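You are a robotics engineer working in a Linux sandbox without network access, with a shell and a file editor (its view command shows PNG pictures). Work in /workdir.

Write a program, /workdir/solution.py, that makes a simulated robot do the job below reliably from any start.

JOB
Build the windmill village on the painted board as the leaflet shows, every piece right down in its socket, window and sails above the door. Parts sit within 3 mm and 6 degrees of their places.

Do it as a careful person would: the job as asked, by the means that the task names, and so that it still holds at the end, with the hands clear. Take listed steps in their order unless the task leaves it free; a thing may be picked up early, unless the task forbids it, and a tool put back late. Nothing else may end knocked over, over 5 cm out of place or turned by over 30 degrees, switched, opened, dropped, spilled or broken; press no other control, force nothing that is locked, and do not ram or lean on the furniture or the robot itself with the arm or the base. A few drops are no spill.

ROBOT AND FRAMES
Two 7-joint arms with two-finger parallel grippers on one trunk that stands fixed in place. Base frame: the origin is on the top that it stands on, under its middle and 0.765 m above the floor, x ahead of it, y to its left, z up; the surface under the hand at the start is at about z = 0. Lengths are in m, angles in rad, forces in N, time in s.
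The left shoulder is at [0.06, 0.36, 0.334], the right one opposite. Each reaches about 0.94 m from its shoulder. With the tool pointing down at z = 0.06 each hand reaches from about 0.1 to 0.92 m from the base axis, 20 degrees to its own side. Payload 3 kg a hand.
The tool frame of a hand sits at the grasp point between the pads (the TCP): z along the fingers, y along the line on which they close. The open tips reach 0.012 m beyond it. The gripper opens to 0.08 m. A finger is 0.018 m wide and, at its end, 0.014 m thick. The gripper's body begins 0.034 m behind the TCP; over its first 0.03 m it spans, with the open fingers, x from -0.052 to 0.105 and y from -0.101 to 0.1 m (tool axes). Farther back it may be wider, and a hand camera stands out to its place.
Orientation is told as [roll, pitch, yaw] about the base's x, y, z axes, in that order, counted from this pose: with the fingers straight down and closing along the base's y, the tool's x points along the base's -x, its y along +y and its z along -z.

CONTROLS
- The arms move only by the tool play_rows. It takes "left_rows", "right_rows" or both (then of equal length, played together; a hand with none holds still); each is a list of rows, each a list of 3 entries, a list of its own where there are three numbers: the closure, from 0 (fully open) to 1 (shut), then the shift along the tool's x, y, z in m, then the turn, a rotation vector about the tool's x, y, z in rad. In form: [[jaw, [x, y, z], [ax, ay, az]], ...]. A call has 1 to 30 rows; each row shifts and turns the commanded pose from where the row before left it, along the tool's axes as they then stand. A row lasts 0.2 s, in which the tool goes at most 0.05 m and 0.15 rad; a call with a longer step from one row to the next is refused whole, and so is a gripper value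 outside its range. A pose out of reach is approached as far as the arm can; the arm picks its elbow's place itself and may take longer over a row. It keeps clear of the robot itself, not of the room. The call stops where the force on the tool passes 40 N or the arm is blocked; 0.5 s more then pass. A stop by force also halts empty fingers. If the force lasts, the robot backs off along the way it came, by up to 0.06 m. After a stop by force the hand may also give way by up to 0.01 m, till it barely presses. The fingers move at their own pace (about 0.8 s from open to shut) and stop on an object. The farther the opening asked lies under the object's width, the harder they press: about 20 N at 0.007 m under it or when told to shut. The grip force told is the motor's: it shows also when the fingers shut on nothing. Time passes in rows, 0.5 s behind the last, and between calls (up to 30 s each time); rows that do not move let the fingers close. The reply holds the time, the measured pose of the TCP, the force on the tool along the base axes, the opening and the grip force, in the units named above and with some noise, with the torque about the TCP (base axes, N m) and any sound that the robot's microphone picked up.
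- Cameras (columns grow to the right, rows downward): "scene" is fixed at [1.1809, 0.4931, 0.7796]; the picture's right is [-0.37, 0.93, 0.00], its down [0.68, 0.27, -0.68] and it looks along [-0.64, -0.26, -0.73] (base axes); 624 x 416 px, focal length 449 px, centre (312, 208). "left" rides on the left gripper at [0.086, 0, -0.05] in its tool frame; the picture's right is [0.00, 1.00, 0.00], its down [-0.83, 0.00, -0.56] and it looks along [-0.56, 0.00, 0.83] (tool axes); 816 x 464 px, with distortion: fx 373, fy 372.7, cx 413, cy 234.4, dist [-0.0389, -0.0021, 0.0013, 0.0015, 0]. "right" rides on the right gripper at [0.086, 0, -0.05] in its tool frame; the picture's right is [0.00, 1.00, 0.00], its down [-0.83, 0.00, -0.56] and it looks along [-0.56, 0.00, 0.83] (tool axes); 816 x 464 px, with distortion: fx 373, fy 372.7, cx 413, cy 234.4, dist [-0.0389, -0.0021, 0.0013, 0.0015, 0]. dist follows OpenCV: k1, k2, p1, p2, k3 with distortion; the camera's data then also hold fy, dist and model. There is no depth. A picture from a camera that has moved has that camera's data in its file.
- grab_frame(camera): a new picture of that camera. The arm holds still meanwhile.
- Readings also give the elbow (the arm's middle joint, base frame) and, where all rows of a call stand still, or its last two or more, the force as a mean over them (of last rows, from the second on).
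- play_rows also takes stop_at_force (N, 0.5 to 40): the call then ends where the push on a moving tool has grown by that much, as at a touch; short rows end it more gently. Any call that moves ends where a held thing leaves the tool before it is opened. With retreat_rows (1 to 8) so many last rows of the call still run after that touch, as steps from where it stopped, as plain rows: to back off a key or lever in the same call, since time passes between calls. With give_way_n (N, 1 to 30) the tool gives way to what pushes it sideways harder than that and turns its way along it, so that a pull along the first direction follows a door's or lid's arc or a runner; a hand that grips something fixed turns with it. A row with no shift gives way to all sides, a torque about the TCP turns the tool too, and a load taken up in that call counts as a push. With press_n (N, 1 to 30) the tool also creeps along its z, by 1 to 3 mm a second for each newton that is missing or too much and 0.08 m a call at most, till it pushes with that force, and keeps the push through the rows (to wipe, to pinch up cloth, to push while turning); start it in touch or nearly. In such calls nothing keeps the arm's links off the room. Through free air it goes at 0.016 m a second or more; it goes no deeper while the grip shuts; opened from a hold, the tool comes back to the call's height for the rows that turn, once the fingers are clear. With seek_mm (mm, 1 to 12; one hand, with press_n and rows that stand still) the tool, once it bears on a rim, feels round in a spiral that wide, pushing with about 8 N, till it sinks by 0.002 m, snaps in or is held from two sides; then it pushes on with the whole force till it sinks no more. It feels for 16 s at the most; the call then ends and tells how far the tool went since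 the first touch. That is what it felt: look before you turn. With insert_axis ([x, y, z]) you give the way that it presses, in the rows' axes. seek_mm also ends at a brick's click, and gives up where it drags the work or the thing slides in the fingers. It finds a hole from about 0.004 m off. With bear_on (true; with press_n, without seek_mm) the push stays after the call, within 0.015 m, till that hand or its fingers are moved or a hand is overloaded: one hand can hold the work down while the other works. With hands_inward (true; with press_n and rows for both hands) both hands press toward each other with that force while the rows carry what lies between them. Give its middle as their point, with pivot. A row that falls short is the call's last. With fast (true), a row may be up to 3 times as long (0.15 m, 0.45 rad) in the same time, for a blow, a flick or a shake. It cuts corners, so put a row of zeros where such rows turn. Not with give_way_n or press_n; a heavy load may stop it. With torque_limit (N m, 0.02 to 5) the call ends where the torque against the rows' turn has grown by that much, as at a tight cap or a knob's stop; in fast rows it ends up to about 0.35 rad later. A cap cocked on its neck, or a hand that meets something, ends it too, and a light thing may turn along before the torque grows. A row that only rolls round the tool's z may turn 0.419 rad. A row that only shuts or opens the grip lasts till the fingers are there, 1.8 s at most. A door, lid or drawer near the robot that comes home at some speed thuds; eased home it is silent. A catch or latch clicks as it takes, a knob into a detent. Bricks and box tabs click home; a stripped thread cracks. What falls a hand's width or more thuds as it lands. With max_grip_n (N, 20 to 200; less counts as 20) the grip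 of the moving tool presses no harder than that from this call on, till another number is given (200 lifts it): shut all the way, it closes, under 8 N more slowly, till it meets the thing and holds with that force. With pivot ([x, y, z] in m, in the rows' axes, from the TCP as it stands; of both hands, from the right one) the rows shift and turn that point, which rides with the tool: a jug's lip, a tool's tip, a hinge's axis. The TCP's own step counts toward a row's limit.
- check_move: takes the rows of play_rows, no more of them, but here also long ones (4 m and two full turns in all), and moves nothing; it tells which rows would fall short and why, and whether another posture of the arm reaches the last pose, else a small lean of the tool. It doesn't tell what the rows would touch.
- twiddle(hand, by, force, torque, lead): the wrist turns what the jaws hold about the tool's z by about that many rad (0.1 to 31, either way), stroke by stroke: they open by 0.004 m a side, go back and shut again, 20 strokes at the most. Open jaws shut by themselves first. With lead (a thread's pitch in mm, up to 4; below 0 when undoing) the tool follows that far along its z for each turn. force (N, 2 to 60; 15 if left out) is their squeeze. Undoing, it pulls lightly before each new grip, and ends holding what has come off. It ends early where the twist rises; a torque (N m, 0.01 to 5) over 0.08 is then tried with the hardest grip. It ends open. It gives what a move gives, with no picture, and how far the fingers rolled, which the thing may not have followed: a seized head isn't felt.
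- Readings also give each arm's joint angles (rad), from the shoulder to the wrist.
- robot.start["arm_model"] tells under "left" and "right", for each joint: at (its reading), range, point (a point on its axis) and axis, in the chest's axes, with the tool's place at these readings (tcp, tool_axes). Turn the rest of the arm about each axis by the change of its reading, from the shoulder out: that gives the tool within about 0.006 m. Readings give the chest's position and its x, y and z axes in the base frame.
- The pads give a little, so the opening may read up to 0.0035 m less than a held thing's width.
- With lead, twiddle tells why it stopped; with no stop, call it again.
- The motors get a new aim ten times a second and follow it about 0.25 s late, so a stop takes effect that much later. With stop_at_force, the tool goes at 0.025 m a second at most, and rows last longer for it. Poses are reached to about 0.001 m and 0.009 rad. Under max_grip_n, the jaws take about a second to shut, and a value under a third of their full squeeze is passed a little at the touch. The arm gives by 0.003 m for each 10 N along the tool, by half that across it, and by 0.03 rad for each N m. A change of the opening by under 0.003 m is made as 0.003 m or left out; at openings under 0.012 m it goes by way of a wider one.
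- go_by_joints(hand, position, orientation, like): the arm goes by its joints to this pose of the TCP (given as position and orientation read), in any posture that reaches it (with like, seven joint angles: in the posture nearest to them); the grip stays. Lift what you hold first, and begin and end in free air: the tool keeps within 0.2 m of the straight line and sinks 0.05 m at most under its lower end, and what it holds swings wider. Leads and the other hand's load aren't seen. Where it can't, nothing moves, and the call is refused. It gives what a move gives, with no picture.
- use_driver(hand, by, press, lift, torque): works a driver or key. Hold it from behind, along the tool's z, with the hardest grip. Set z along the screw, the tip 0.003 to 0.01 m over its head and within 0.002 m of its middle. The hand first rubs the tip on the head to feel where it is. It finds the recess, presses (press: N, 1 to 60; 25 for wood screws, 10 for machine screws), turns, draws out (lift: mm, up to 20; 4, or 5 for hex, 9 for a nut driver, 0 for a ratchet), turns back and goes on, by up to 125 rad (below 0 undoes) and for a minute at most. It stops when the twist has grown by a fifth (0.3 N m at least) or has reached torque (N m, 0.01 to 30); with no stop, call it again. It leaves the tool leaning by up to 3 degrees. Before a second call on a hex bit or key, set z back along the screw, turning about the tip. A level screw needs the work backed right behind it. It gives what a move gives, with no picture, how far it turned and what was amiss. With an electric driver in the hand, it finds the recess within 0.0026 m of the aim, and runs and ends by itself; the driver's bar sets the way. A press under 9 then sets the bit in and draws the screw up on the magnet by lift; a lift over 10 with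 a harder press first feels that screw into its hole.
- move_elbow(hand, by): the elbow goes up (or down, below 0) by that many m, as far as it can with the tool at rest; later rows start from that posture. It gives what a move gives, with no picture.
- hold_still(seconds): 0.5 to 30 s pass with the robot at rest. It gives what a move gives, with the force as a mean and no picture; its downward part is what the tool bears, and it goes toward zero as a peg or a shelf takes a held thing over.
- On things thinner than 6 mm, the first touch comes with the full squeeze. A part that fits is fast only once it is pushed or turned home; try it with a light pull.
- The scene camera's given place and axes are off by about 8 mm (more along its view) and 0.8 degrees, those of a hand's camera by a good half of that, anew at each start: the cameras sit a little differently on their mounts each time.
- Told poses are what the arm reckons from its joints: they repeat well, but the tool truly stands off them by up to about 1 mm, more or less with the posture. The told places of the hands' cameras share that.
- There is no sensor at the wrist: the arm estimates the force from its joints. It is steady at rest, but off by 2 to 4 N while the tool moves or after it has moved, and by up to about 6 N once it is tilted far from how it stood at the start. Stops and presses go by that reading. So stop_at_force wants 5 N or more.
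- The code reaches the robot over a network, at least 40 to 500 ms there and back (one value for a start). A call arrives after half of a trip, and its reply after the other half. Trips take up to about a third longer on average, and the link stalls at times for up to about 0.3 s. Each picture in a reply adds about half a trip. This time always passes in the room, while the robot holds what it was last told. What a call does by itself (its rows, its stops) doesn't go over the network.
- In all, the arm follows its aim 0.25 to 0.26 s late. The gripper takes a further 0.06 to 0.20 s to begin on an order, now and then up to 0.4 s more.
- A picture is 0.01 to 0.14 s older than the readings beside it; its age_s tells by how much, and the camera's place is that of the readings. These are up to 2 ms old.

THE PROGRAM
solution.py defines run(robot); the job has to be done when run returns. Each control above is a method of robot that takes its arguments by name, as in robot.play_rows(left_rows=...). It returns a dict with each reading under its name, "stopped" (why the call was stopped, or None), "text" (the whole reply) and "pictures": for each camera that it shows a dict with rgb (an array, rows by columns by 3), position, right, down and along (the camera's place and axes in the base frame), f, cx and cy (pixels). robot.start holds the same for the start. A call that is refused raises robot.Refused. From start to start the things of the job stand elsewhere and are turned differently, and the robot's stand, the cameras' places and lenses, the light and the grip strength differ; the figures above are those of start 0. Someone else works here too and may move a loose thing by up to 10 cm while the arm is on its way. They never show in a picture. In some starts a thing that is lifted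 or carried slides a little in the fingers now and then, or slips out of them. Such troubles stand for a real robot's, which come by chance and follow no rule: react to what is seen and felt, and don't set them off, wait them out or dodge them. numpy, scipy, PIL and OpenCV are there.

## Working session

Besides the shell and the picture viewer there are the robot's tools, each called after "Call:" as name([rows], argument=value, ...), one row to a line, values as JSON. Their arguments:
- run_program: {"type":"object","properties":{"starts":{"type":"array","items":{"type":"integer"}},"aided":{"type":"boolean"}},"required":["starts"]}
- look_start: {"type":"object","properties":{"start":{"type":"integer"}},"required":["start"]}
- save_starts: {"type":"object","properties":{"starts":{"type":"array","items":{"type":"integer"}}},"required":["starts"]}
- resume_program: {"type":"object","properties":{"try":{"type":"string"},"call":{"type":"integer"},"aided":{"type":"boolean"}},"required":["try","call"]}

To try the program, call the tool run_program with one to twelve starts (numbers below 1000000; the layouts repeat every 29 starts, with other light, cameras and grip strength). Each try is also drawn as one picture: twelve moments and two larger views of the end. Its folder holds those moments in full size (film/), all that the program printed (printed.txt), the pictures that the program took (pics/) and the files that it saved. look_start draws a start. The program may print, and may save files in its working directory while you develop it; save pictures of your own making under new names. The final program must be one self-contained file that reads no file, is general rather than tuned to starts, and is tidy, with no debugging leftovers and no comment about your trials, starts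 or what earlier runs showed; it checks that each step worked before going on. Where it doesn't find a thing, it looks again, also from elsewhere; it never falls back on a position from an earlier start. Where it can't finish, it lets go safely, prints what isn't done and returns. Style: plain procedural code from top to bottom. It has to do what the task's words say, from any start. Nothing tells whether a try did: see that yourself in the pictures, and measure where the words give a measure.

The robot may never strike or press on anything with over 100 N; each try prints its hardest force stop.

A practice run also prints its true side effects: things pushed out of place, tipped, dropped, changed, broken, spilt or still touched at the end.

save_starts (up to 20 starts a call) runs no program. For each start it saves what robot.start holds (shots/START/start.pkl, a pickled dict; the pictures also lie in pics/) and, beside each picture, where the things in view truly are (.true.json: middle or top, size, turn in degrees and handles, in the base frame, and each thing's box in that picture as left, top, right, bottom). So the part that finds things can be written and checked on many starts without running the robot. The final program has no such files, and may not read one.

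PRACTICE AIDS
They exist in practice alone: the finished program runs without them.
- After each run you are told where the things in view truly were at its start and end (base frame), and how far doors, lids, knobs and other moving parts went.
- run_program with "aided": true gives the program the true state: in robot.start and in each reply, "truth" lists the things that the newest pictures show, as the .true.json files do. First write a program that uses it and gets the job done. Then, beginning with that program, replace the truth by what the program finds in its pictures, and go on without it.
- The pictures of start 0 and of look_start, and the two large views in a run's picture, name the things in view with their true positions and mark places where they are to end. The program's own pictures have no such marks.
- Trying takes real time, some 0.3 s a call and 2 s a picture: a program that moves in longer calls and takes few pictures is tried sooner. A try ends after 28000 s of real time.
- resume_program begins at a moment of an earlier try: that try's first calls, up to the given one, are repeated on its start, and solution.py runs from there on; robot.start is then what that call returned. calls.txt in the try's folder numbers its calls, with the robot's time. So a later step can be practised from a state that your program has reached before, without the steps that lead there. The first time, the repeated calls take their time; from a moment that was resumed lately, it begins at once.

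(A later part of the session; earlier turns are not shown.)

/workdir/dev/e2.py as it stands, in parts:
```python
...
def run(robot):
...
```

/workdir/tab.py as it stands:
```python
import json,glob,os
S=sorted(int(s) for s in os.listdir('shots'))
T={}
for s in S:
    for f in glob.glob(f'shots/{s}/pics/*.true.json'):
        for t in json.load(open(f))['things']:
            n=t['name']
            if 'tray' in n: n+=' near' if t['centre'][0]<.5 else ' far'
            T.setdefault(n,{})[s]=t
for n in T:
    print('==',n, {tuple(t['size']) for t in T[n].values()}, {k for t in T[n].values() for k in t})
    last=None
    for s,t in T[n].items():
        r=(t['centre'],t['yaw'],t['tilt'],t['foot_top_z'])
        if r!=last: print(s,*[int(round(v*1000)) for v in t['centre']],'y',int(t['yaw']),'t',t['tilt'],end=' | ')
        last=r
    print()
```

Call:
run_program(starts=[6], aided=true)

```text
start 6: the program ran to its end; ended at 276 s after 219 calls; force stops 0; side effects: none; picture: runs/006_start6/film.png
truly, at the start (base frame, m): painted village board middle [0.554, 0.202, 0.01], turned -179.0 degrees; mill tower foot middle [0.765, 0.411, 0.038], turned -146.0 degrees; mill tower top middle [0.873, 0.408, 0.033], turned 129.0 degrees; well roof middle [0.616, 0.373, 0.036], turned -167.0 degrees; mill roof middle [0.843, 0.298, 0.034], turned -179.0 degrees; sail cross middle [0.283, 0.324, 0.03], turned -177.0 degrees; tall cypress middle [0.333, 0.212, 0.071], turned 176.0 degrees; stone well middle [0.652, 0.433, 0.016], turned -32.0 degrees; stone bridge middle [0.181, 0.392, 0.024], turned 79.0 degrees; little olive tree middle [0.301, 0.117, 0.034], turned 122.0 degrees; clay donkey middle [0.361, 0.441, 0.037], turned 123.0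 degrees; short cypress middle [0.86, 0.223, 0.051], turned 179.0 degrees; village piece tray middle [0.272, 0.327, 0.014], turned 176.0 degrees; windmill leaflet middle [0.54, -0.073, 0.133], turned 180.0 degrees; flower bunch middle [0.926, -0.019, 0.254], turned 90.0 degrees
truly, at the end (base frame, m): painted village board middle [0.554, 0.202, 0.01], turned -179.0 degrees; mill tower foot middle [0.765, 0.411, 0.038], turned -146.0 degrees; mill tower top middle [0.873, 0.408, 0.033], turned 129.0 degrees; well roof middle [0.601, 0.437, 0.031], turned -167.0 degrees; mill roof middle [0.843, 0.298, 0.034], turned -179.0 degrees; sail cross middle [0.283, 0.324, 0.03], turned -177.0 degrees; tall cypress middle [0.333, 0.212, 0.071], turned 176.0 degrees; stone well middle [0.652, 0.433, 0.016], turned -32.0 degrees; stone bridge middle [0.181, 0.392, 0.024], turned 79.0 degrees; little olive tree middle [0.301, 0.117, 0.034], turned 122.0 degrees; clay donkey middle [0.361, 0.441, 0.037], turned 123.0 degrees; short cypress middle [0.86, 0.223, 0.051], turned 179.0 degrees; windmill leaflet middle [0.54, -0.073, 0.133], turned 180.0 degrees
move left [0.6338 0.4362 0.0683] err [ 0.1 -0.1 10.9] [-41.   -5.2  -6.3] [1.873, -0.955, -2.217, 2.126, -2.051, 0.209, 1.091] [-0.2, 4.7, 25.7] 110.4 []
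move left [0.6339 0.4361 0.22  ] err [  0.4  -5.1 -10.2] [39.8  7.6  3.6] [1.686, -0.609, -1.967, 2.313, -1.384, 0.182, 0.649] [1.2, 2.9, -0.3] 113.3 []
move left [0.8995 0.3983 0.22  ] err [-55.6  12.2   0.7] [-334.2 -201.2 -540.1] [2.793, -1.316, -2.066, 0.452, -0.841, 1.641, -0.86] [-1.2, 2.0, -0.9] 144.4 []
move left [0.8995 0.3983 0.0808] err [-54.   12.8 133.7] [-316.1 -199.9 -514.7] [2.822, -1.328, -2.11, 0.414, -0.82, 1.637, -0.848] [-1.6, 1.6, -0.9] 145.7 []
move left [0.8712 0.298  0.22  ] err [-3.4 51.1  0.5] [-216.4 -317.9 -464.7] [2.857, -1.319, -2.07, 0.485, -0.855, 1.518, -0.353] [0.0, 1.8, -0.6] 156.0 []
move left [0.8712 0.298  0.0818] err [ -5.3  48.  128.7] [-202.8 -300.9 -436.6] [2.862, -1.332, -2.061, 0.492, -0.881, 1.52, -0.312] [0.4, 1.6, 0.5] 157.1 []
move left [0.8795 0.223  0.22  ] err [-21.6  45.   -1.6] [ -61.9 -117.4 -721.8] [2.859, -1.429, -1.602, 0.642, -1.428, 1.62, -0.358] [0.0, 2.1, -0.5] 174.2 []
move left [0.8795 0.223  0.103 ] err [-22.   43.3 106.6] [ -49.6 -113.1 -661. ] [2.855, -1.436, -1.613, 0.66, -1.435, 1.611, -0.284] [-1.2, 2.4, -1.3] 175.1 []
move left [0.2553 0.3008 0.22  ] err [ 34.3 -27.2  -0.3] [-265.2  315.2    2.4] [1.258, -1.475, -1.072, 3.032, -1.075, 1.531, -1.279] [-1.2, 0.8, -1.4] 205.0 []
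move left [0.2553 0.3008 0.0722] err [ 34.3 -27.3 147.4] [-265.5  316.3    0.5] [1.26, -1.473, -1.072, 3.032, -1.075, 1.531, -1.281] [-1.2, 0.7, -1.5] 205.9 []
move left [0.3277 0.4194 0.22  ] err [-11.1 -37.4   0.2] [-171.2  436.4 -148.5] [0.918, -1.491, -1.094, 2.998, -1.15, 1.593, -1.941] [1.4, 0.5, -2.6] 216.1 []
move left [0.3277 0.4194 0.0758] err [-11.1 -37.5 144.3] [-172.2  438.2 -148.5] [0.92, -1.489, -1.094, 2.998, -1.15, 1.593, -1.941] [1.3, 0.5, -2.7] 216.9 []
```

```bash
cd /workdir; ls runs
```

```text
002_start1
004_start0
005_start0
006_start6
```

```bash
cd /workdir; python3 -c "
import cv2,numpy as np,pickle
S=pickle.load(open('runs/006_start6/shots.pkl','rb'))
print([(i,s['tag']) for i,s in enumerate(S)][21:])
I=[list(s['pictures'].values())[0]['rgb'][::-1,::-1,::-1] for s in S]
C=[]
for i in range(22,47):
    c=I[i][50:410,220:590].copy(); cv2.putText(c,str(i),(5,20),0,0.7,(255,0,0),2); C.append(c)
cv2.imwrite('v/a.png',np.vstack([np.hstack(C[i:i+5]) for i in range(0,25,5)]))
cv2.imwrite('v/b.png',np.vstack([np.hstack(I[i:i+2]) for i in (47,49,51)]))
"
```

```text
[(21, 'far'), (22, 'well roof'), (23, 'well roof'), (24, 'well roof'), (25, 'well roof'), (26, 'stone well'), (27, 'stone well'), (28, 'stone well'), (29, 'mill tower foot'), (30, 'mill tower foot'), (31, 'mill tower foot'), (32, 'mill tower top'), (33, 'mill tower top'), (34, 'mill roof'), (35, 'mill roof'), (36, 'mill roof'), (37, 'short cypress'), (38, 'short cypress'), (39, 'little olive tree'), (40, 'little olive tree'), (41, 'tall cypress'), (42, 'sail cross'), (43, 'sail cross'), (44, 'clay donkey'), (45, 'clay donkey'), (46, 'clay donkey'), (47, 'clay donkey'), (48, 'hand'), (49, 'hand'), (50, 'hand'), (51, 'hand'), (52, 'robot'), (53, 'robot')]
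```

View /workdir/v/a.png

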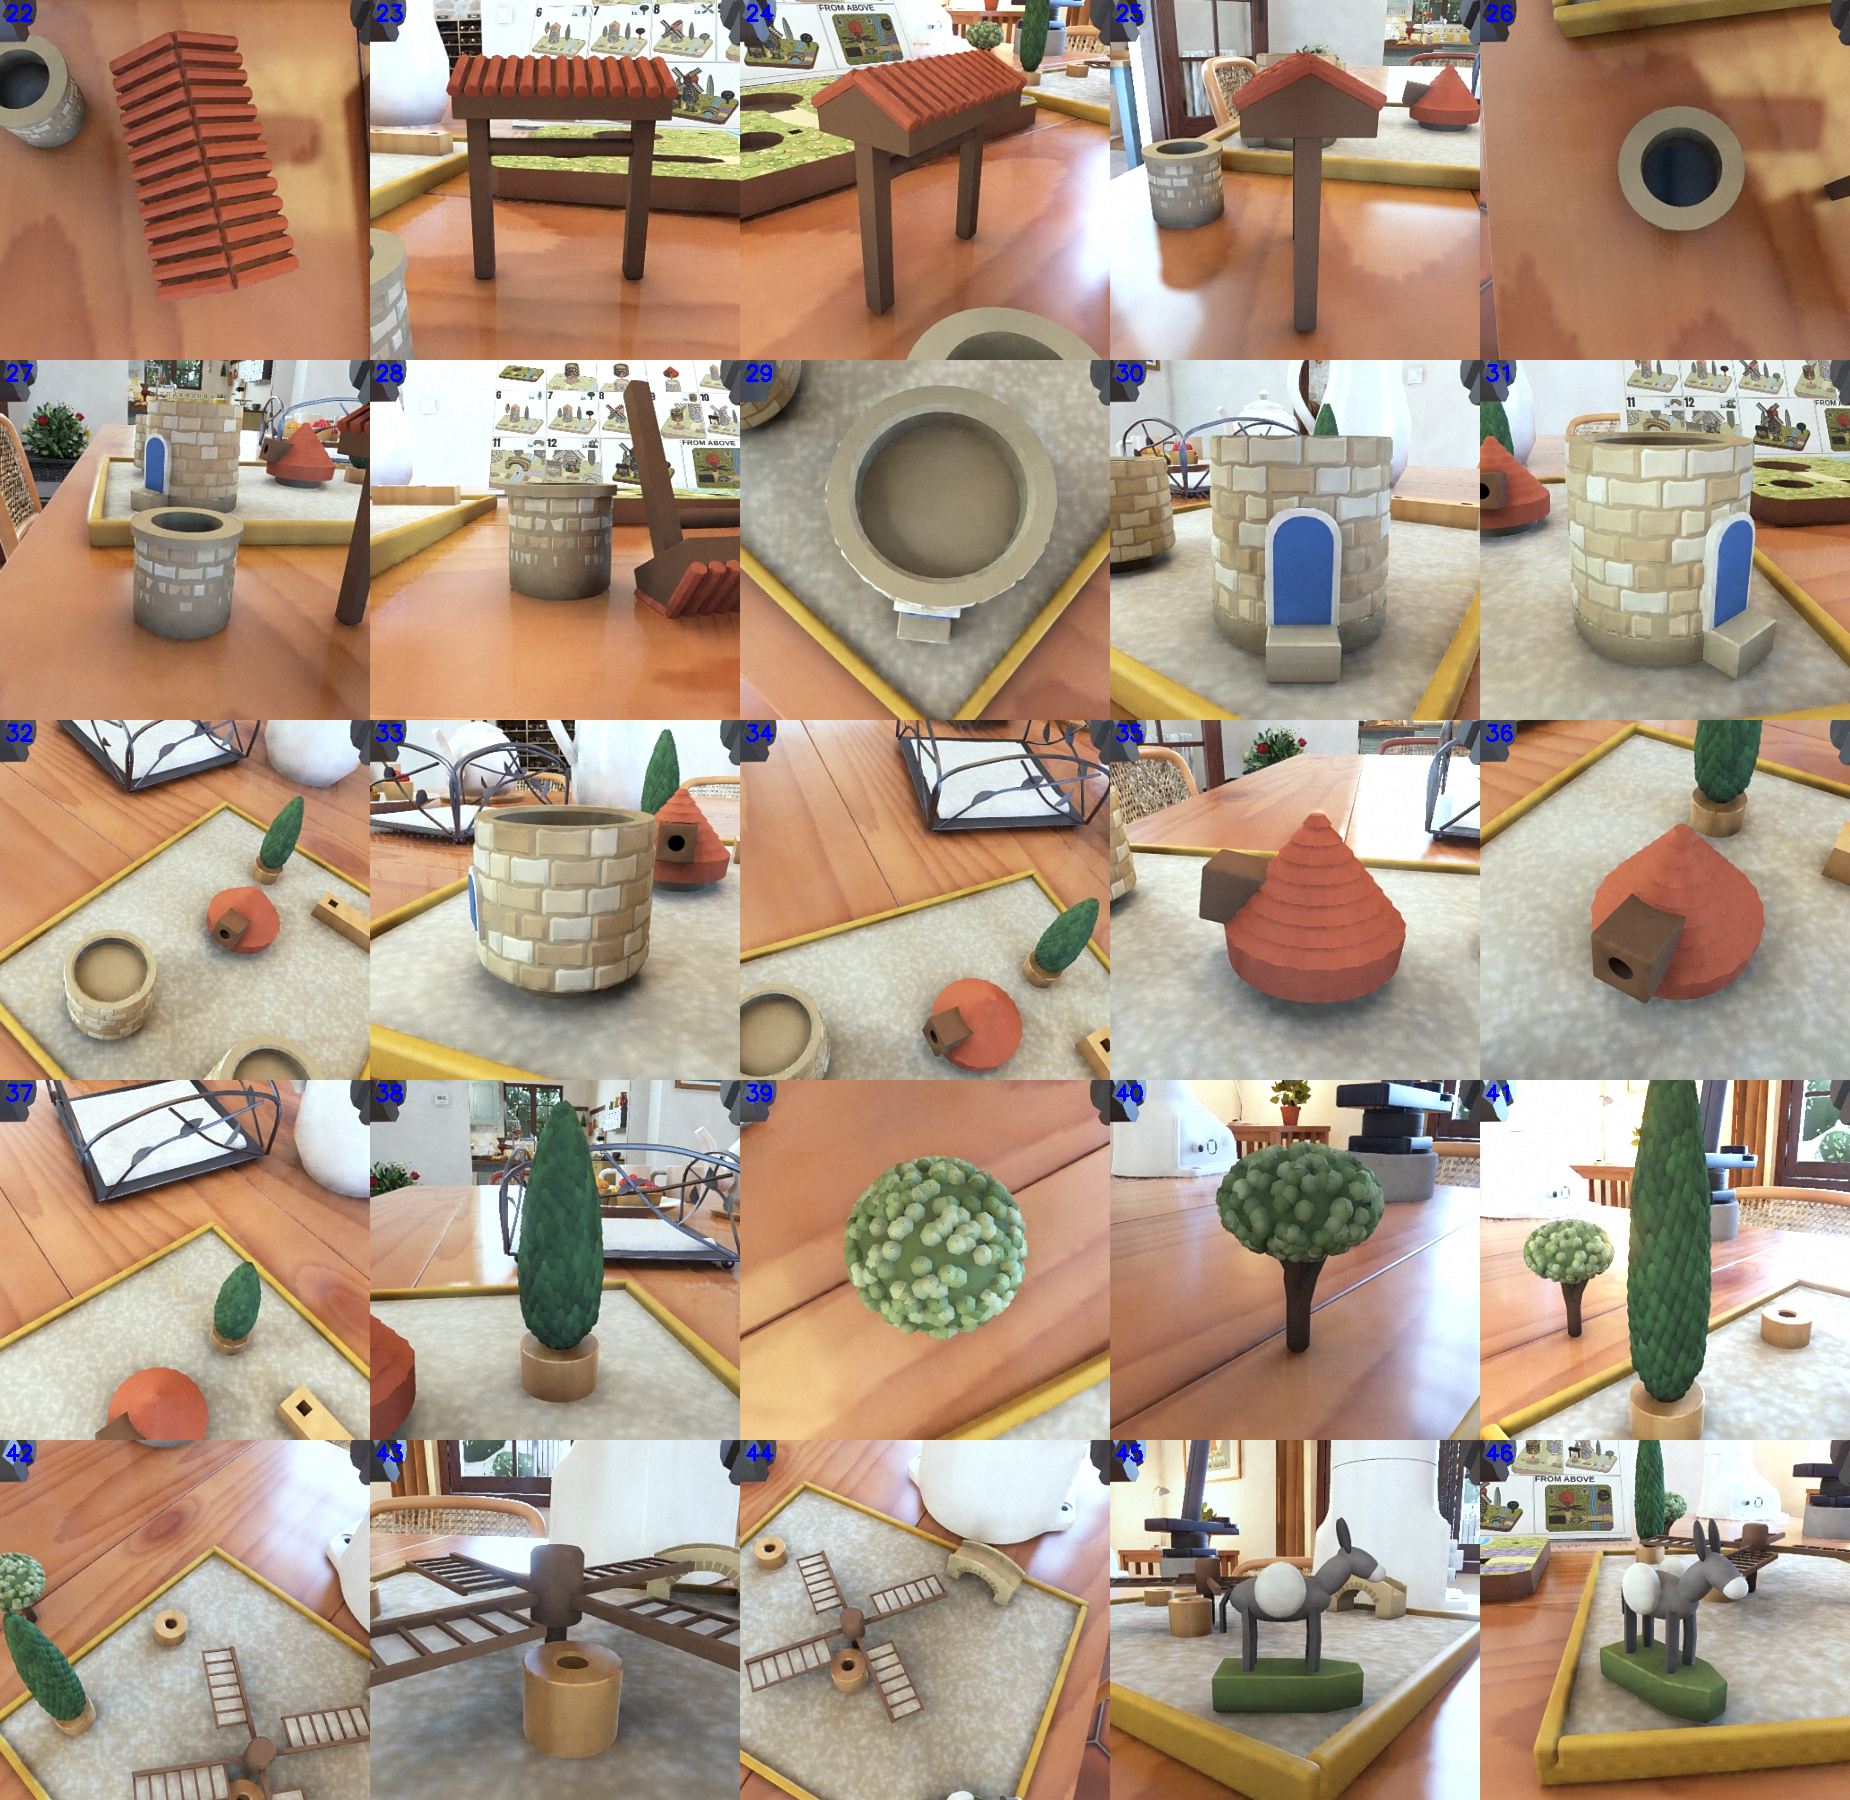

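View /workdir/v/b.png

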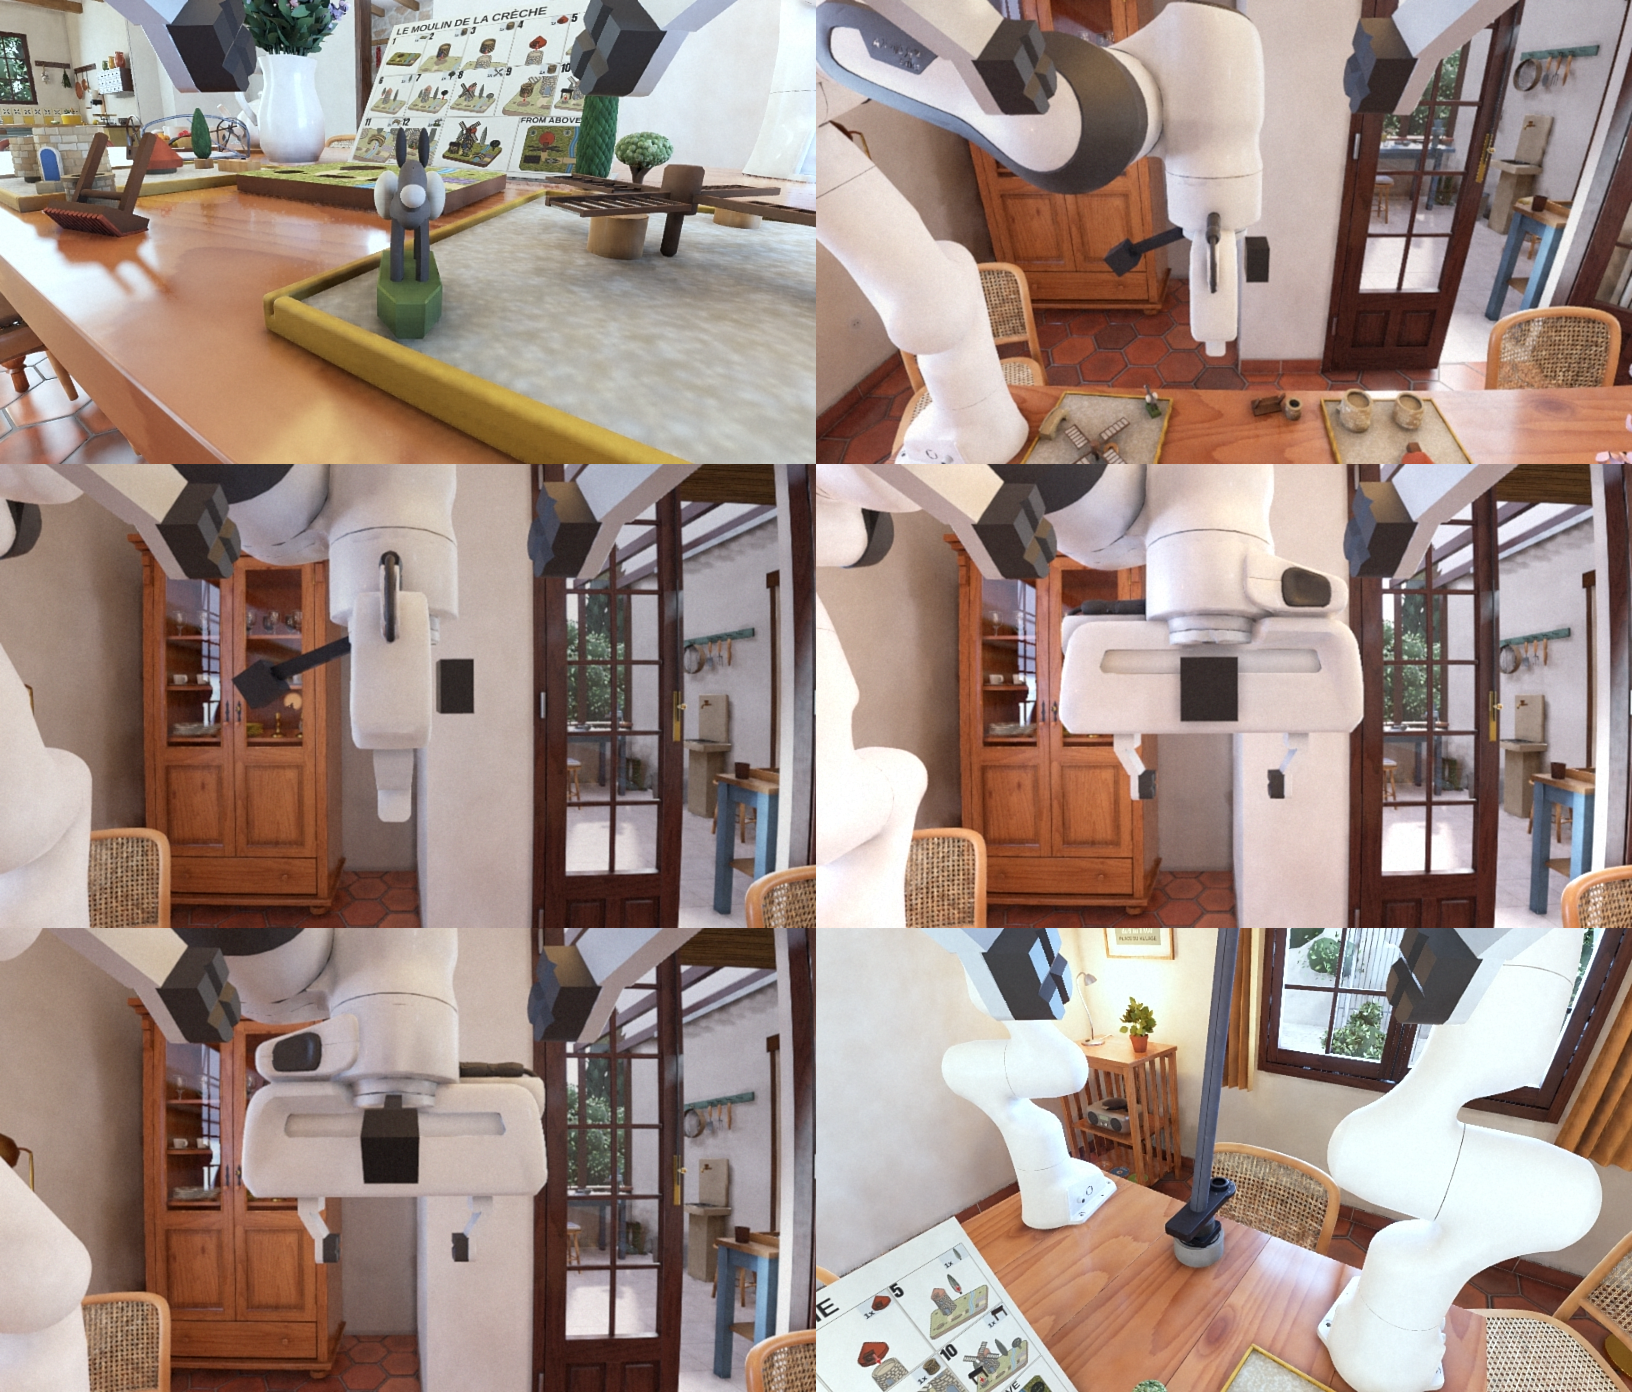

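```bash
cd /workdir
cat > dev/off.py <<'E'
import numpy as np, pickle, cv2, time
from scipy.spatial.transform import Rotation as Rot
from scipy.optimize import least_squares
np.set_printoptions(precision=2, suppress=True, linewidth=160)
def pose(R,p):
    T=np.eye(4);T[:3,:3]=R;T[:3,3]=p;return T
def se3(v): return pose(Rot.from_rotvec(v[3:6]).as_matrix(),v[:3])
def log(T): return np.r_[T[:3,3],Rot.from_matrix(T[:3,:3]).as_rotvec()]
inv=np.linalg.inv
def ap(T,P): return np.asarray(P)@T[:3,:3].T+T[:3,3]
def load(s):
    p=list(s['pictures'].values())[0]
    R=Rot.from_matrix(np.array([p['right'],p['down'],p['along']]).T).as_matrix()
    K=np.array([[p['f'],0,p['cx']],[0,p.get('fy',p['f']),p['cy']],[0,0,1]])
    im=cv2.undistort(p['rgb'],K,np.array(p['dist'])) if 'dist' in p else p['rgb']
    return dict(T=pose(R,p['position']),K=K,im=im,tag=s.get('tag'),read=s.get('read'))
def proj(v,P,T=None,K=None):
    c=ap(inv(v['T'] if T is None else T),P); K=v['K'] if K is None else K
    return c[...,:2]/c[...,2:]*K[[0,1],[0,1]]+K[:2,2]
def ray(v,uv,T=None,K=None):
    T=v['T'] if T is None else T; K=v['K'] if K is None else K
    uv=np.asarray(uv,float)
    return np.concatenate([(uv-K[:2,2])/K[[0,1],[0,1]],np.ones(uv.shape[:-1]+(1,))],-1)@T[:3,:3].T
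def hom(v,F,x0,y0,px):
    M=inv(v['T'])@F
    return v['K']@M[:3,[0,1,3]]@np.array([[px,0,x0],[0,-px,y0],[0,0,1]])
def ortho(v,F,x0,x1,y0,y1,px):
    return cv2.warpPerspective(v['im'],hom(v,F,x0,y1,px),(int(round((x1-x0)/px))+1,int(round((y1-y0)/px))+1),flags=cv2.WARP_INVERSE_MAP|cv2.INTER_CUBIC)
E
cat > dev/cal1.py <<'E'
from off import *
S=pickle.load(open('../runs/006_start6/shots.pkl','rb'))
V=[load(s) for s in S]
F=pose(Rot.from_euler('z',-179,degrees=True).as_matrix(),[0.554,0.202,0.018])
px=0.0005
idx=list(range(7))+[12,13,14,15,16]
O=[cv2.cvtColor(ortho(V[i],F,-.14,.14,-.11,.11,px),cv2.COLOR_RGB2GRAY).astype(np.float32) for i in idx]
ref=0
G=np.array([(x,y) for x in range(50,515,24) for y in range(50,395,24)])
obs=[]
for k,o in enumerate(O):
    for j,(x,y) in enumerate(G):
        r=cv2.matchTemplate(o[y-40:y+41,x-40:x+41],O[ref][y-12:y+13,x-12:x+13],cv2.TM_CCOEFF_NORMED)
        _,m,_,(a,b)=cv2.minMaxLoc(r)
        if m>.7 and 0<a<56 and 0<b<56:
            dx=(r[b,a+1]-r[b,a-1])/(2*(2*m-r[b,a+1]-r[b,a-1]));dy=(r[b+1,a]-r[b-1,a])/(2*(2*m-r[b+1,a]-r[b-1,a]))
            P=ap(F,[-.14+(x+a-28+dx)*px,.11-(y+b-28+dy)*px,0])
            obs.append((k,j,*proj(V[idx[k]],P)))
obs=np.array(obs);k=obs[:,0].astype(int);j=obs[:,1].astype(int);print(np.bincount(k))
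def res(x,mode):
    X=se3(x[:6]/1000);P=np.zeros((len(obs),2))
    K=V[0]['K'].copy()
    if mode&1: K[0,0]*=1+x[9]/1000;K[1,1]*=1+x[9]/1000;K[:2,2]+=x[10:12]
    B=F@se3(np.array([0,0,x[6],x[7],x[8],0])/1000)
    for i in range(len(idx)):
        T=inv(B)@V[idx[i]]['T']@X
        if mode&2: T=T@se3(x[12+6*i:18+6*i]/1000)
        d=ray(None,obs[k==i,2:],T,K);P[k==i]=T[:2,3]-d[:,:2]/d[:,2:]*T[2,3]
    M=np.zeros((len(G),2));M[j[k==ref]]=P[k==ref]
    return np.r_[((P-M[j])[k!=ref]).ravel()*1000,x[12:]*np.tile([.2,.2,.2,.1,.1,.1],len(idx))]
for mode in (0,1,2,3):
    r=least_squares(res,np.zeros(12+6*len(idx)),args=(mode,),loss='cauchy',f_scale=.3)
    print(mode,r.x[:12],'med',np.median(abs(r.fun)))
    if mode==2: np.save('x6.npy',r.x)
    if mode==3: print(r.x[12:].reshape(-1,6))
E
cd dev; python3 cal1.py
```

```text
[300 291 290 294 282 287 293 289 283 223 268 291]
0 [  3.41   0.24  11.15  -0.85 -10.11  -3.68   0.46  -0.09  -3.74 -13.05 -29.6   30.8 ] med 0.12290535834808859
1 [  3.25   0.1   11.37   0.3  -10.57  -3.31   0.52  -0.5   -2.93  -0.99  -0.41  -0.67] med 0.1223419296237753
2 [ 10.14  53.92 157.27 410.29  12.58 -18.5  123.99   1.03 -18.79   0.     0.     0.  ] med 6.964446268385022e-05
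3 [   10.13    53.91   157.33   410.44    12.24   -18.74   119.3     -4.89   476.59   478.84 -1504.91  -586.7 ] med 0.0002809007551805853
[[  21.8    19.1     4.91   -0.     -0.      0.  ]
 [  -0.27   -0.51   -1.28    0.     -0.      0.  ]
 [  23.81  -71.39    0.58   -0.     -0.      0.  ]
 [  12.45  -20.91  -17.66    0.      0.     -0.  ]
 [  -0.21 -102.19  -44.63   -0.     -0.     -0.  ]
 [ -33.72  -53.98  -10.87   -0.     -0.     -0.  ]
 [  -3.34   -0.13   -1.84    0.     -0.     -0.  ]
 [   0.68   38.64    1.56    0.     -0.     -0.  ]
 [ -39.91   38.45    0.23    0.     -0.      0.  ]
 [  -0.53   77.26   -9.      0.     -0.     -0.  ]
 [  39.65   39.9    -0.03   -0.      0.      0.  ]
 [   0.83    0.53    9.45   -0.     -0.      0.  ]]
```

```bash
cd /workdir/dev; python3 - <<'E'
s=open('cal1.py').read()
s=s[:s.index('def res')]+'''
def res(x,mode):
    X=se3(x[:6]/1000);out=[]
    K=V[0]['K'].copy()
    if mode&1: K[0,0]*=1+x[9]/1000;K[1,1]*=1+x[9]/1000;K[:2,2]+=x[10:12]
    B=F@se3(np.array([0,0,x[6],0,0,0])/1000)
    M=np.zeros((len(G),3))
    for i in range(len(idx)):
        T=inv(B)@V[idx[i]]['T']@X
        if mode&2: T=T@se3(x[12+6*i:18+6*i]/1000)
        if i==0:
            d=ray(None,obs[k==i,2:],T,K);M[j[k==0],:2]=T[:2,3]-d[:,:2]/d[:,2:]*T[2,3]
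        else: out.append((proj(None,M[j[k==i]],T,K)-obs[k==i,2:]).ravel()/.2)
    return np.r_[np.concatenate(out),x[12:]*np.tile([2,2,2,1,1,1],len(idx))]
for mode in (0,1,2,3):
    r=least_squares(res,np.zeros(12+6*len(idx)) if mode==0 else r.x,args=(mode,),loss='soft_l1',f_scale=2)
    print(mode,r.x[:12],'med',np.median(abs(r.fun))*.2)
    if mode==2: np.save('x6.npy',r.x); print(r.x[12:].reshape(-1,6))
'''
open('cal1.py','w').write(s)
E
python3 cal1.py
```

```text
[300 291 290 294 282 287 293 289 283 223 268 291]
0 [  3.05  -0.15  11.49  -2.6   -8.69  -3.34   0.56   5.9    3.81   9.33  14.63 -11.18] med 0.21625867068267723
1 [  3.01  -0.37  11.64   0.67  -9.52  -3.06   0.64 -86.28 -16.52  -1.1   -0.39  -1.62] med 0.1990614571794822
2 [  3.33   0.07  10.59  -2.61  -8.09  -2.24   0.89 -85.16 -11.17 -20.29   2.47  -3.58] med 0.07030658962406733
[[-0.09  0.05  0.06 -1.44 -2.14 -0.67]
 [ 0.03  0.15 -0.11  0.09 -3.41 -0.21]
 [-0.06 -0.18 -0.01 -1.44 -1.07  0.49]
 [-0.01  0.09 -0.04 -1.52 -0.2   0.66]
 [-0.02  0.26 -0.11  0.67  0.65  0.24]
 [ 0.12  0.12 -0.28  3.22  0.66  0.57]
 [ 0.08 -0.12 -0.16 -0.33  0.12  1.12]
 [-0.03 -0.01  0.28  0.34  0.57 -0.7 ]
 [-0.14  0.03  0.01  0.77  0.86 -0.84]
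 [ 0.13 -0.26  0.33 -0.45  0.4  -0.22]
 [ 0.11 -0.07  0.01  0.23  0.47 -0.4 ]
 [-0.13 -0.05  0.03  0.62  0.84  0.02]]
3 [  3.03  -0.24  10.92  -2.12  -9.16  -2.65   0.61  14.4  -57.76   0.2   -0.5   -0.57] med 0.06971838101962079
```

```bash
cd /workdir/dev; cat >> off.py <<'E'
def grid(im,x0,y1,px,step=5,lab=10):
    im=np.ascontiguousarray(im[:,:,::-1]); h,w=im.shape[:2]; o=im.copy()
    for x in range(-300,300,step):
        u=int(round((x/1000-x0)/px))
        if 0<=u<w:
            cv2.line(o,(u,0),(u,h),(255,255,0) if x%lab==0 else (255,0,0),1)
    for y in range(-300,300,step):
        u=int(round((y1-y/1000)/px))
        if 0<=u<h: cv2.line(o,(0,u),(w,u),(255,255,0) if y%lab==0 else (255,0,0),1)
    im=cv2.addWeighted(im,.7,o,.3,0)
    for x in range(-300,300,lab):
        u=int(round((x/1000-x0)/px));v=int(round((y1-x/1000)/px))
        for c,t in (((0,0,0),3),((255,255,255),1)):
            cv2.putText(im,str(x),(u-8,10),0,.38,c,t);cv2.putText(im,str(x),(0,v+4),0,.38,c,t)
    return im
def sheet(ims,n,path='/workdir/v/a.png'):
    h=max(i.shape[0] for i in ims);w=max(i.shape[1] for i in ims)
    ims=[np.pad(i,((0,h-i.shape[0]),(0,w-i.shape[1]),(0,0))) for i in ims]
    while len(ims)%n: ims.append(ims[0]*0)
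    cv2.imwrite(path,np.vstack([np.hstack(ims[i:i+n]) for i in range(0,len(ims),n)]))
def Rz(a): return Rot.from_euler('z',a,degrees=True).as_matrix()
def Rx(a): return Rot.from_euler('x',a,degrees=True).as_matrix()
def Ry(a): return Rot.from_euler('y',a,degrees=True).as_matrix()
E
cat > m1.py <<'E'
from off import *
S=pickle.load(open('../runs/006_start6/shots.pkl','rb'))
V=[load(s) for s in S]
x=np.load('x6.npy')
for v in V: v['T']=v['T']@se3(x[:6]/1000)
for i in range(7): V[i]['T']=V[i]['T']@se3(x[12+6*i:18+6*i]/1000)
F=pose(Rz(-179),[0.554,0.202,0.0188])
px=.00016
O=np.array([ortho(V[i],F,-.132,.132,-.1,.1,px) for i in range(6)])
cv2.imwrite('../v/a.png',grid(np.median(O,0).astype(np.uint8),-.132,.1,px))
E
python3 m1.py
```

```text
(no output)
```

View /workdir/v/a.png

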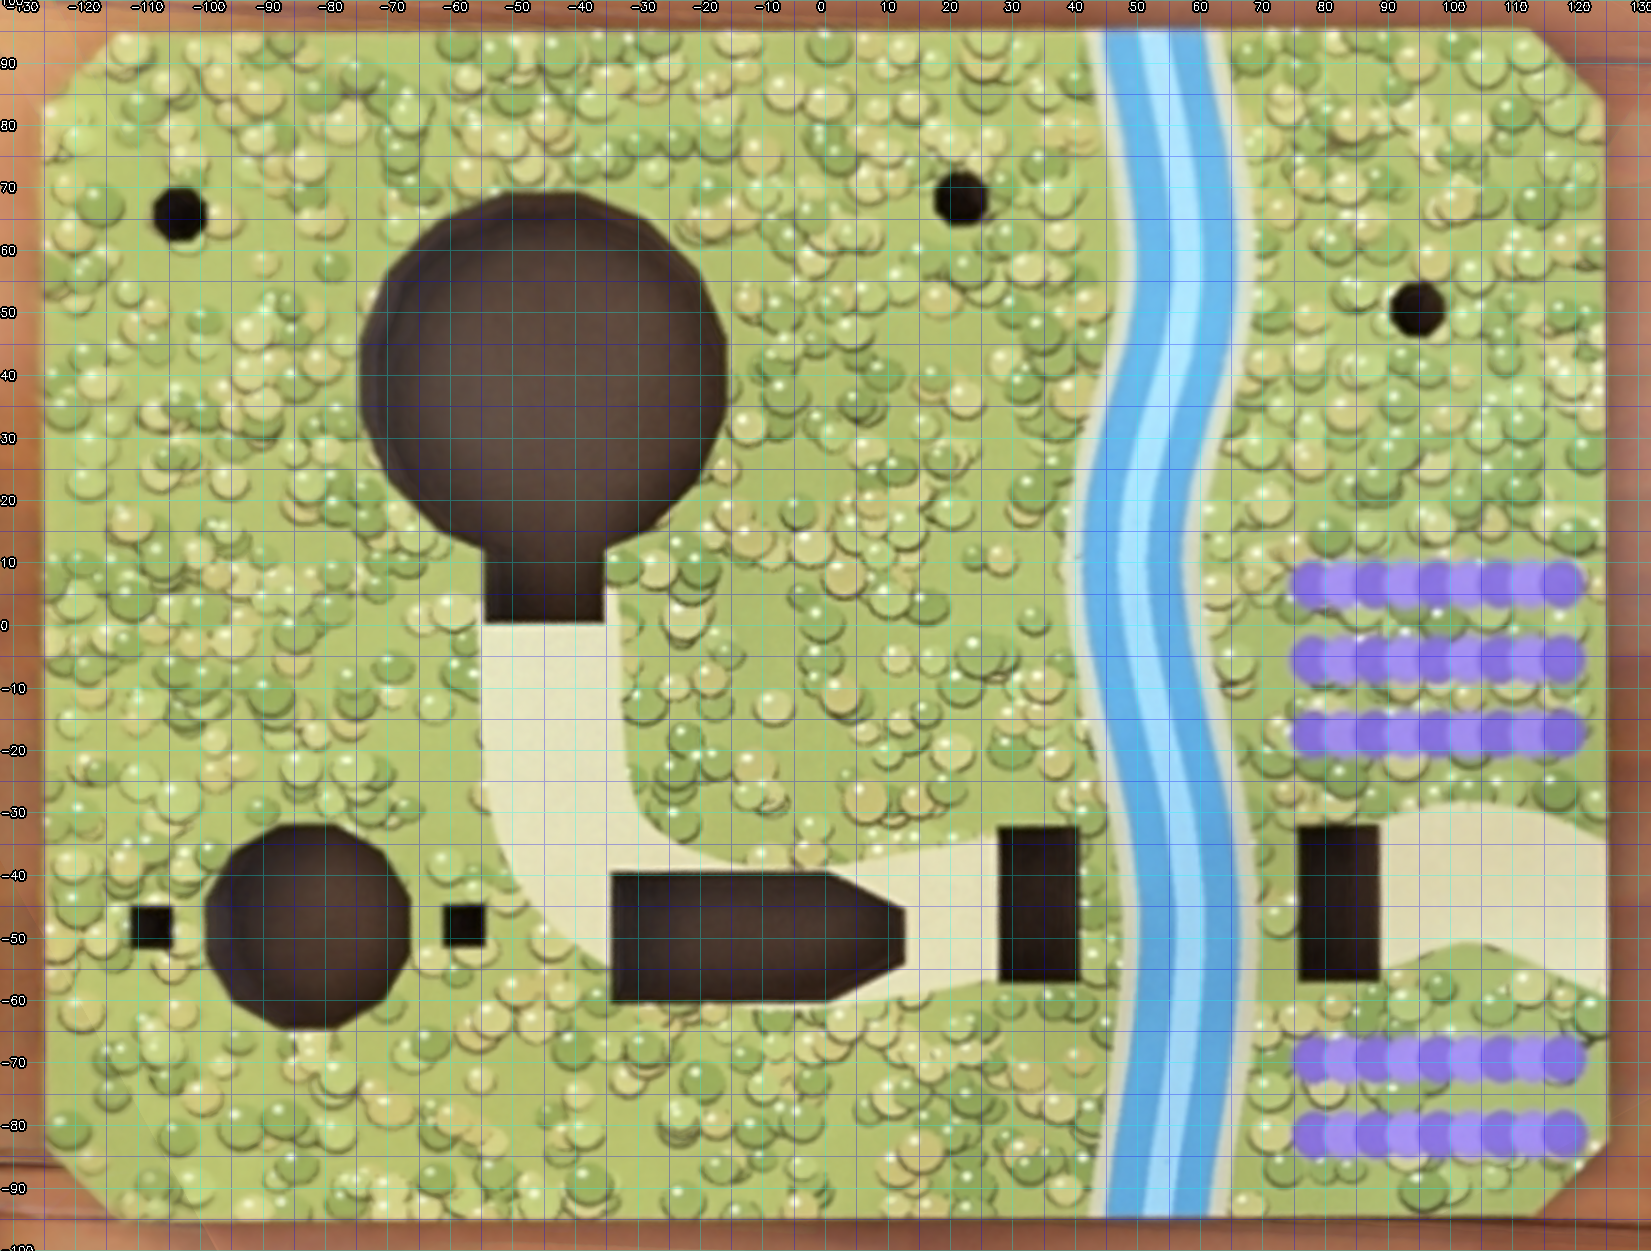

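```bash
cd /workdir/dev
cat > st1.py <<'E'
from off import *
S=pickle.load(open('../runs/006_start6/shots.pkl','rb'))
V=[load(s) for s in S]
x=np.load('x6.npy')
for v in V: v['T']=v['T']@se3(x[:6]/1000)
def feat(v):
    g=np.log(cv2.GaussianBlur(v['im'].astype(np.float32),(0,0),.7)+20)
    return g-cv2.GaussianBlur(g,(0,0),2.0)
def sweep(ref,oth,zs):
    f0=feat(ref);fs=[feat(o) for o in oth];C=[]
    for z in zs:
        F=pose(np.eye(3),[0,0,z]);H0=inv(hom(ref,F,0,0,1))
        cs=[]
        for o,f in zip(oth,fs):
            w=cv2.warpPerspective(f,hom(o,F,0,0,1)@H0,(816,464),flags=cv2.WARP_INVERSE_MAP|cv2.INTER_LINEAR)
            one=np.ones((1,3),np.float32)
            num=cv2.blur(cv2.transform(w*f0,one),(5,5));den=cv2.blur(cv2.transform(w*w+f0*f0,one),(5,5))
            cs.append(2*num/(den+1e-5))
        C.append(cv2.blur(sum(cs)/4,(3,3)))
    C=np.array(C);k=C.argmax(0);m=C.max(0)
    return zs[k],m
out=[]
for i in (7,12,17):
    t=time.time();z,m=sweep(V[i],V[i+1:i+5],np.arange(-.01,.15,.002));print(time.time()-t)
    c=cv2.applyColorMap(np.clip((z+.01)/.09*255,0,255).astype(np.uint8),cv2.COLORMAP_TURBO);c[m<.6]=0
    out+=[V[i]['im'][:,:,::-1],c]
sheet(out,2)
E
python3 st1.py
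```

```text
2.07523775100708
1.5784635543823242
1.5660789012908936
```

View /workdir/v/a.png

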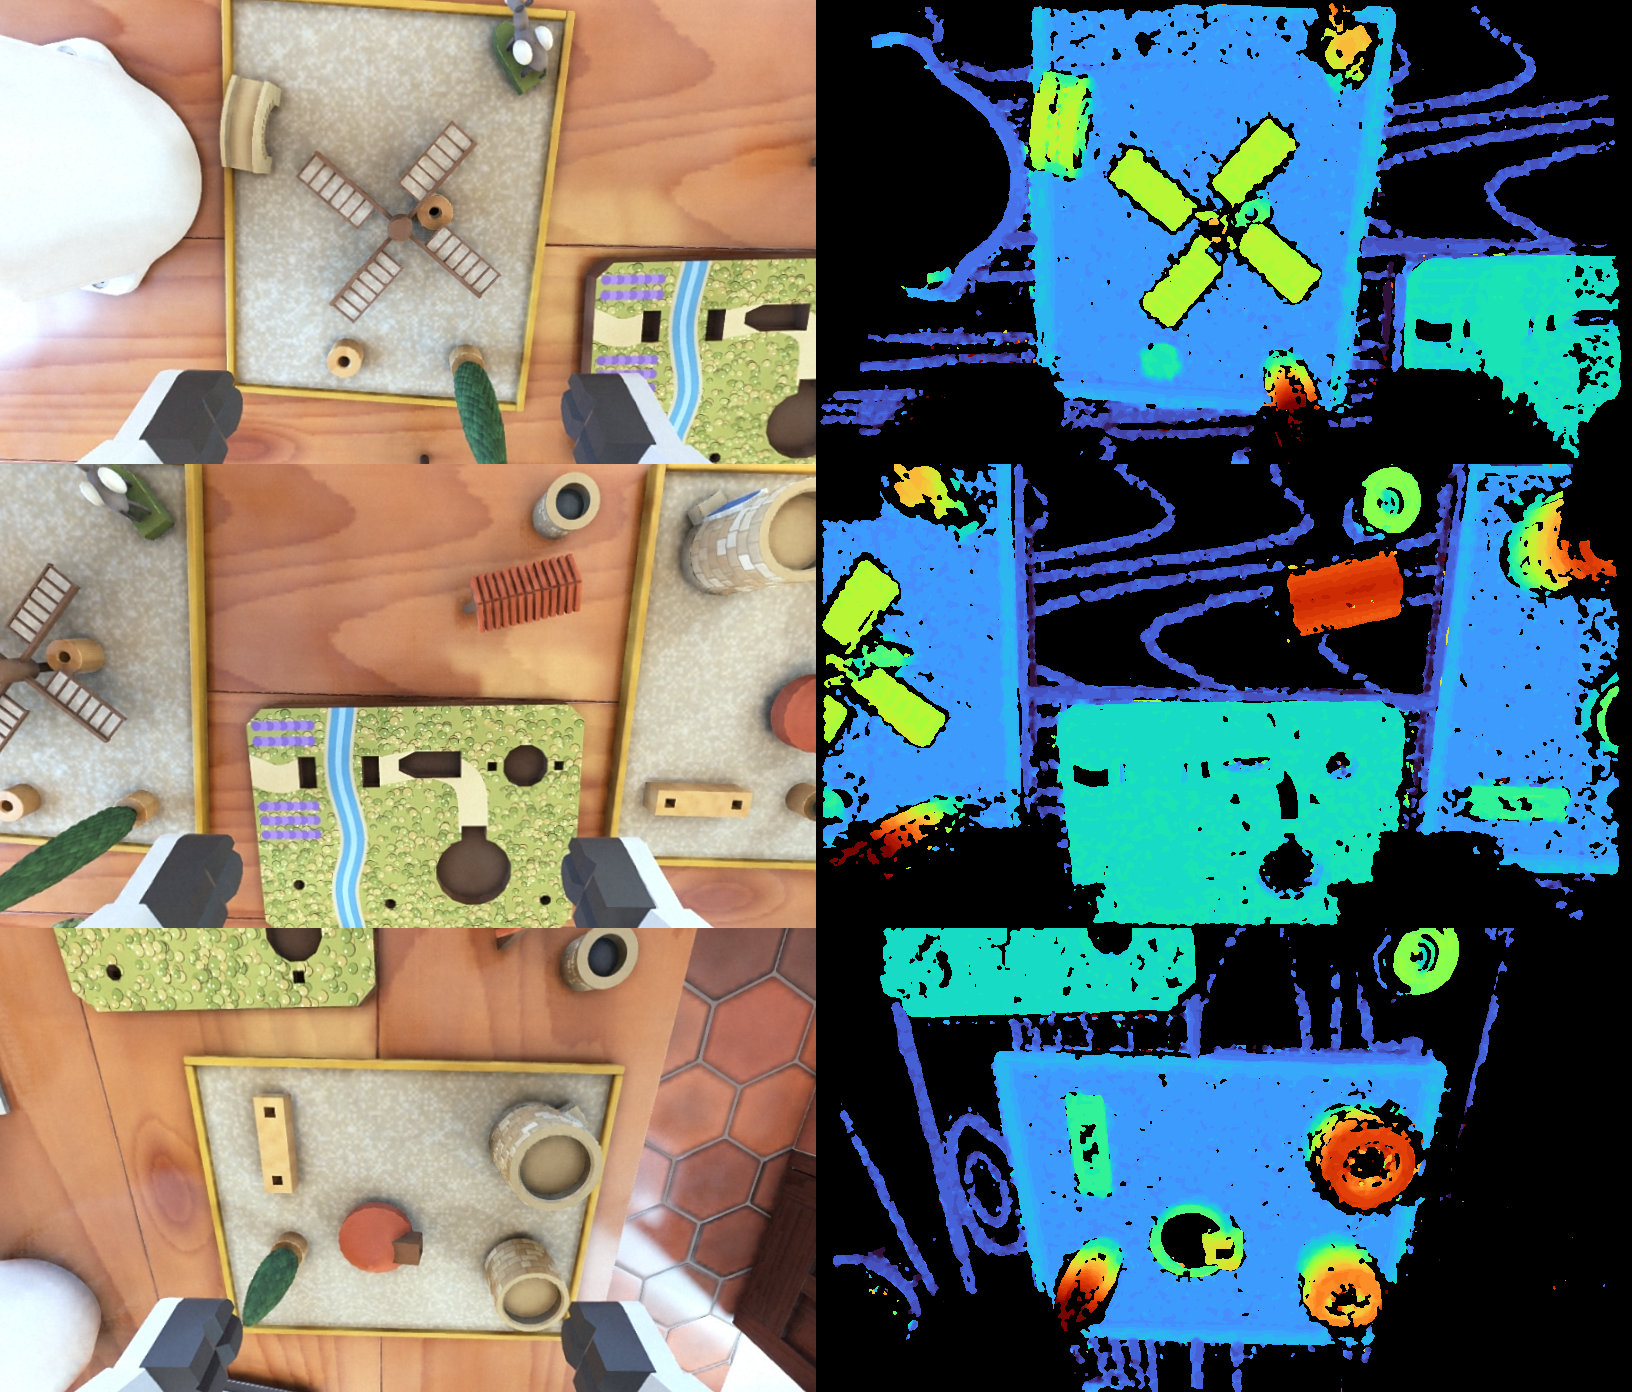

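```bash
cd /workdir/dev
cat > m2.py <<'E'
from off import *
S=pickle.load(open('../runs/006_start6/shots.pkl','rb'))
V=[load(s) for s in S]
x=np.load('x6.npy')
for v in V: v['T']=v['T']@se3(x[:6]/1000)
tr={t['name']:t for t in S[0]['truth']}
for s in S[:22]:
    for t in s['truth']: tr[t['name']]=t
def fr(n):
    t=tr[n];return pose(Rz(t['yaw']),[*t['centre'][:2],t['foot_top_z'][0]])
out=[];px=.00017
def side(i,n,az=None,off=0,z0=-.004):
    F=fr(n)
    if az is None:
        c=ap(inv(F),V[i]['T'][:3,3]);az=np.degrees(np.arctan2(c[1],c[0]))+90
    F=F@pose(Rz(az)@Rx(90),[0,0,0])@pose(np.eye(3),[0,0,off])
    im=grid(ortho(V[i],F,-.042,.042,z0,z0+.08,px),-.042,z0+.08,px); cv2.putText(im,f'{i} {n} {az:.0f}',(30,30),0,.5,(255,0,0),2);out.append(im)
    print(i,n,az,ap(inv(F),V[i]['T'][:3,3])*1000)
side(23,'well roof',0,.003);side(25,'well roof',90,.029);side(30,'mill tower foot',0,.03);side(31,'mill tower foot')
side(33,'mill tower top');side(35,'mill roof',90,.0);side(38,'short cypress',z0=.008);side(40,'little olive tree')
side(43,'sail cross');side(45,'clay donkey',0);side(47,'clay donkey',90,0.0);side(28,'stone well')
sheet(out,4)
E
python3 m2.py
```

```text
23 well roof 0 [ -3.4   65.85 109.81]
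25 well roof 90 [-4.55 74.63 79.79]
30 mill tower foot 0 [-3.52 59.38 82.19]
31 mill tower foot -45.91042407878385 [  0.    69.61 108.97]
33 mill tower top 68.82631204103704 [ -0.    63.53 107.97]
35 mill roof 90 [ 12.88  75.24 105.39]
38 short cypress 79.14894064577409 [  0.    71.51 111.82]
40 little olive tree 6.596841506439816 [  0.    73.32 109.2 ]
43 sail cross -84.28342007845615 [ -0.    61.71 109.01]
45 clay donkey 0 [ -4.58  48.47 114.39]
47 clay donkey 90 [ -2.72  57.5  112.74]
28 stone well 210.41536029899703 [  0.    35.29 113.92]
```

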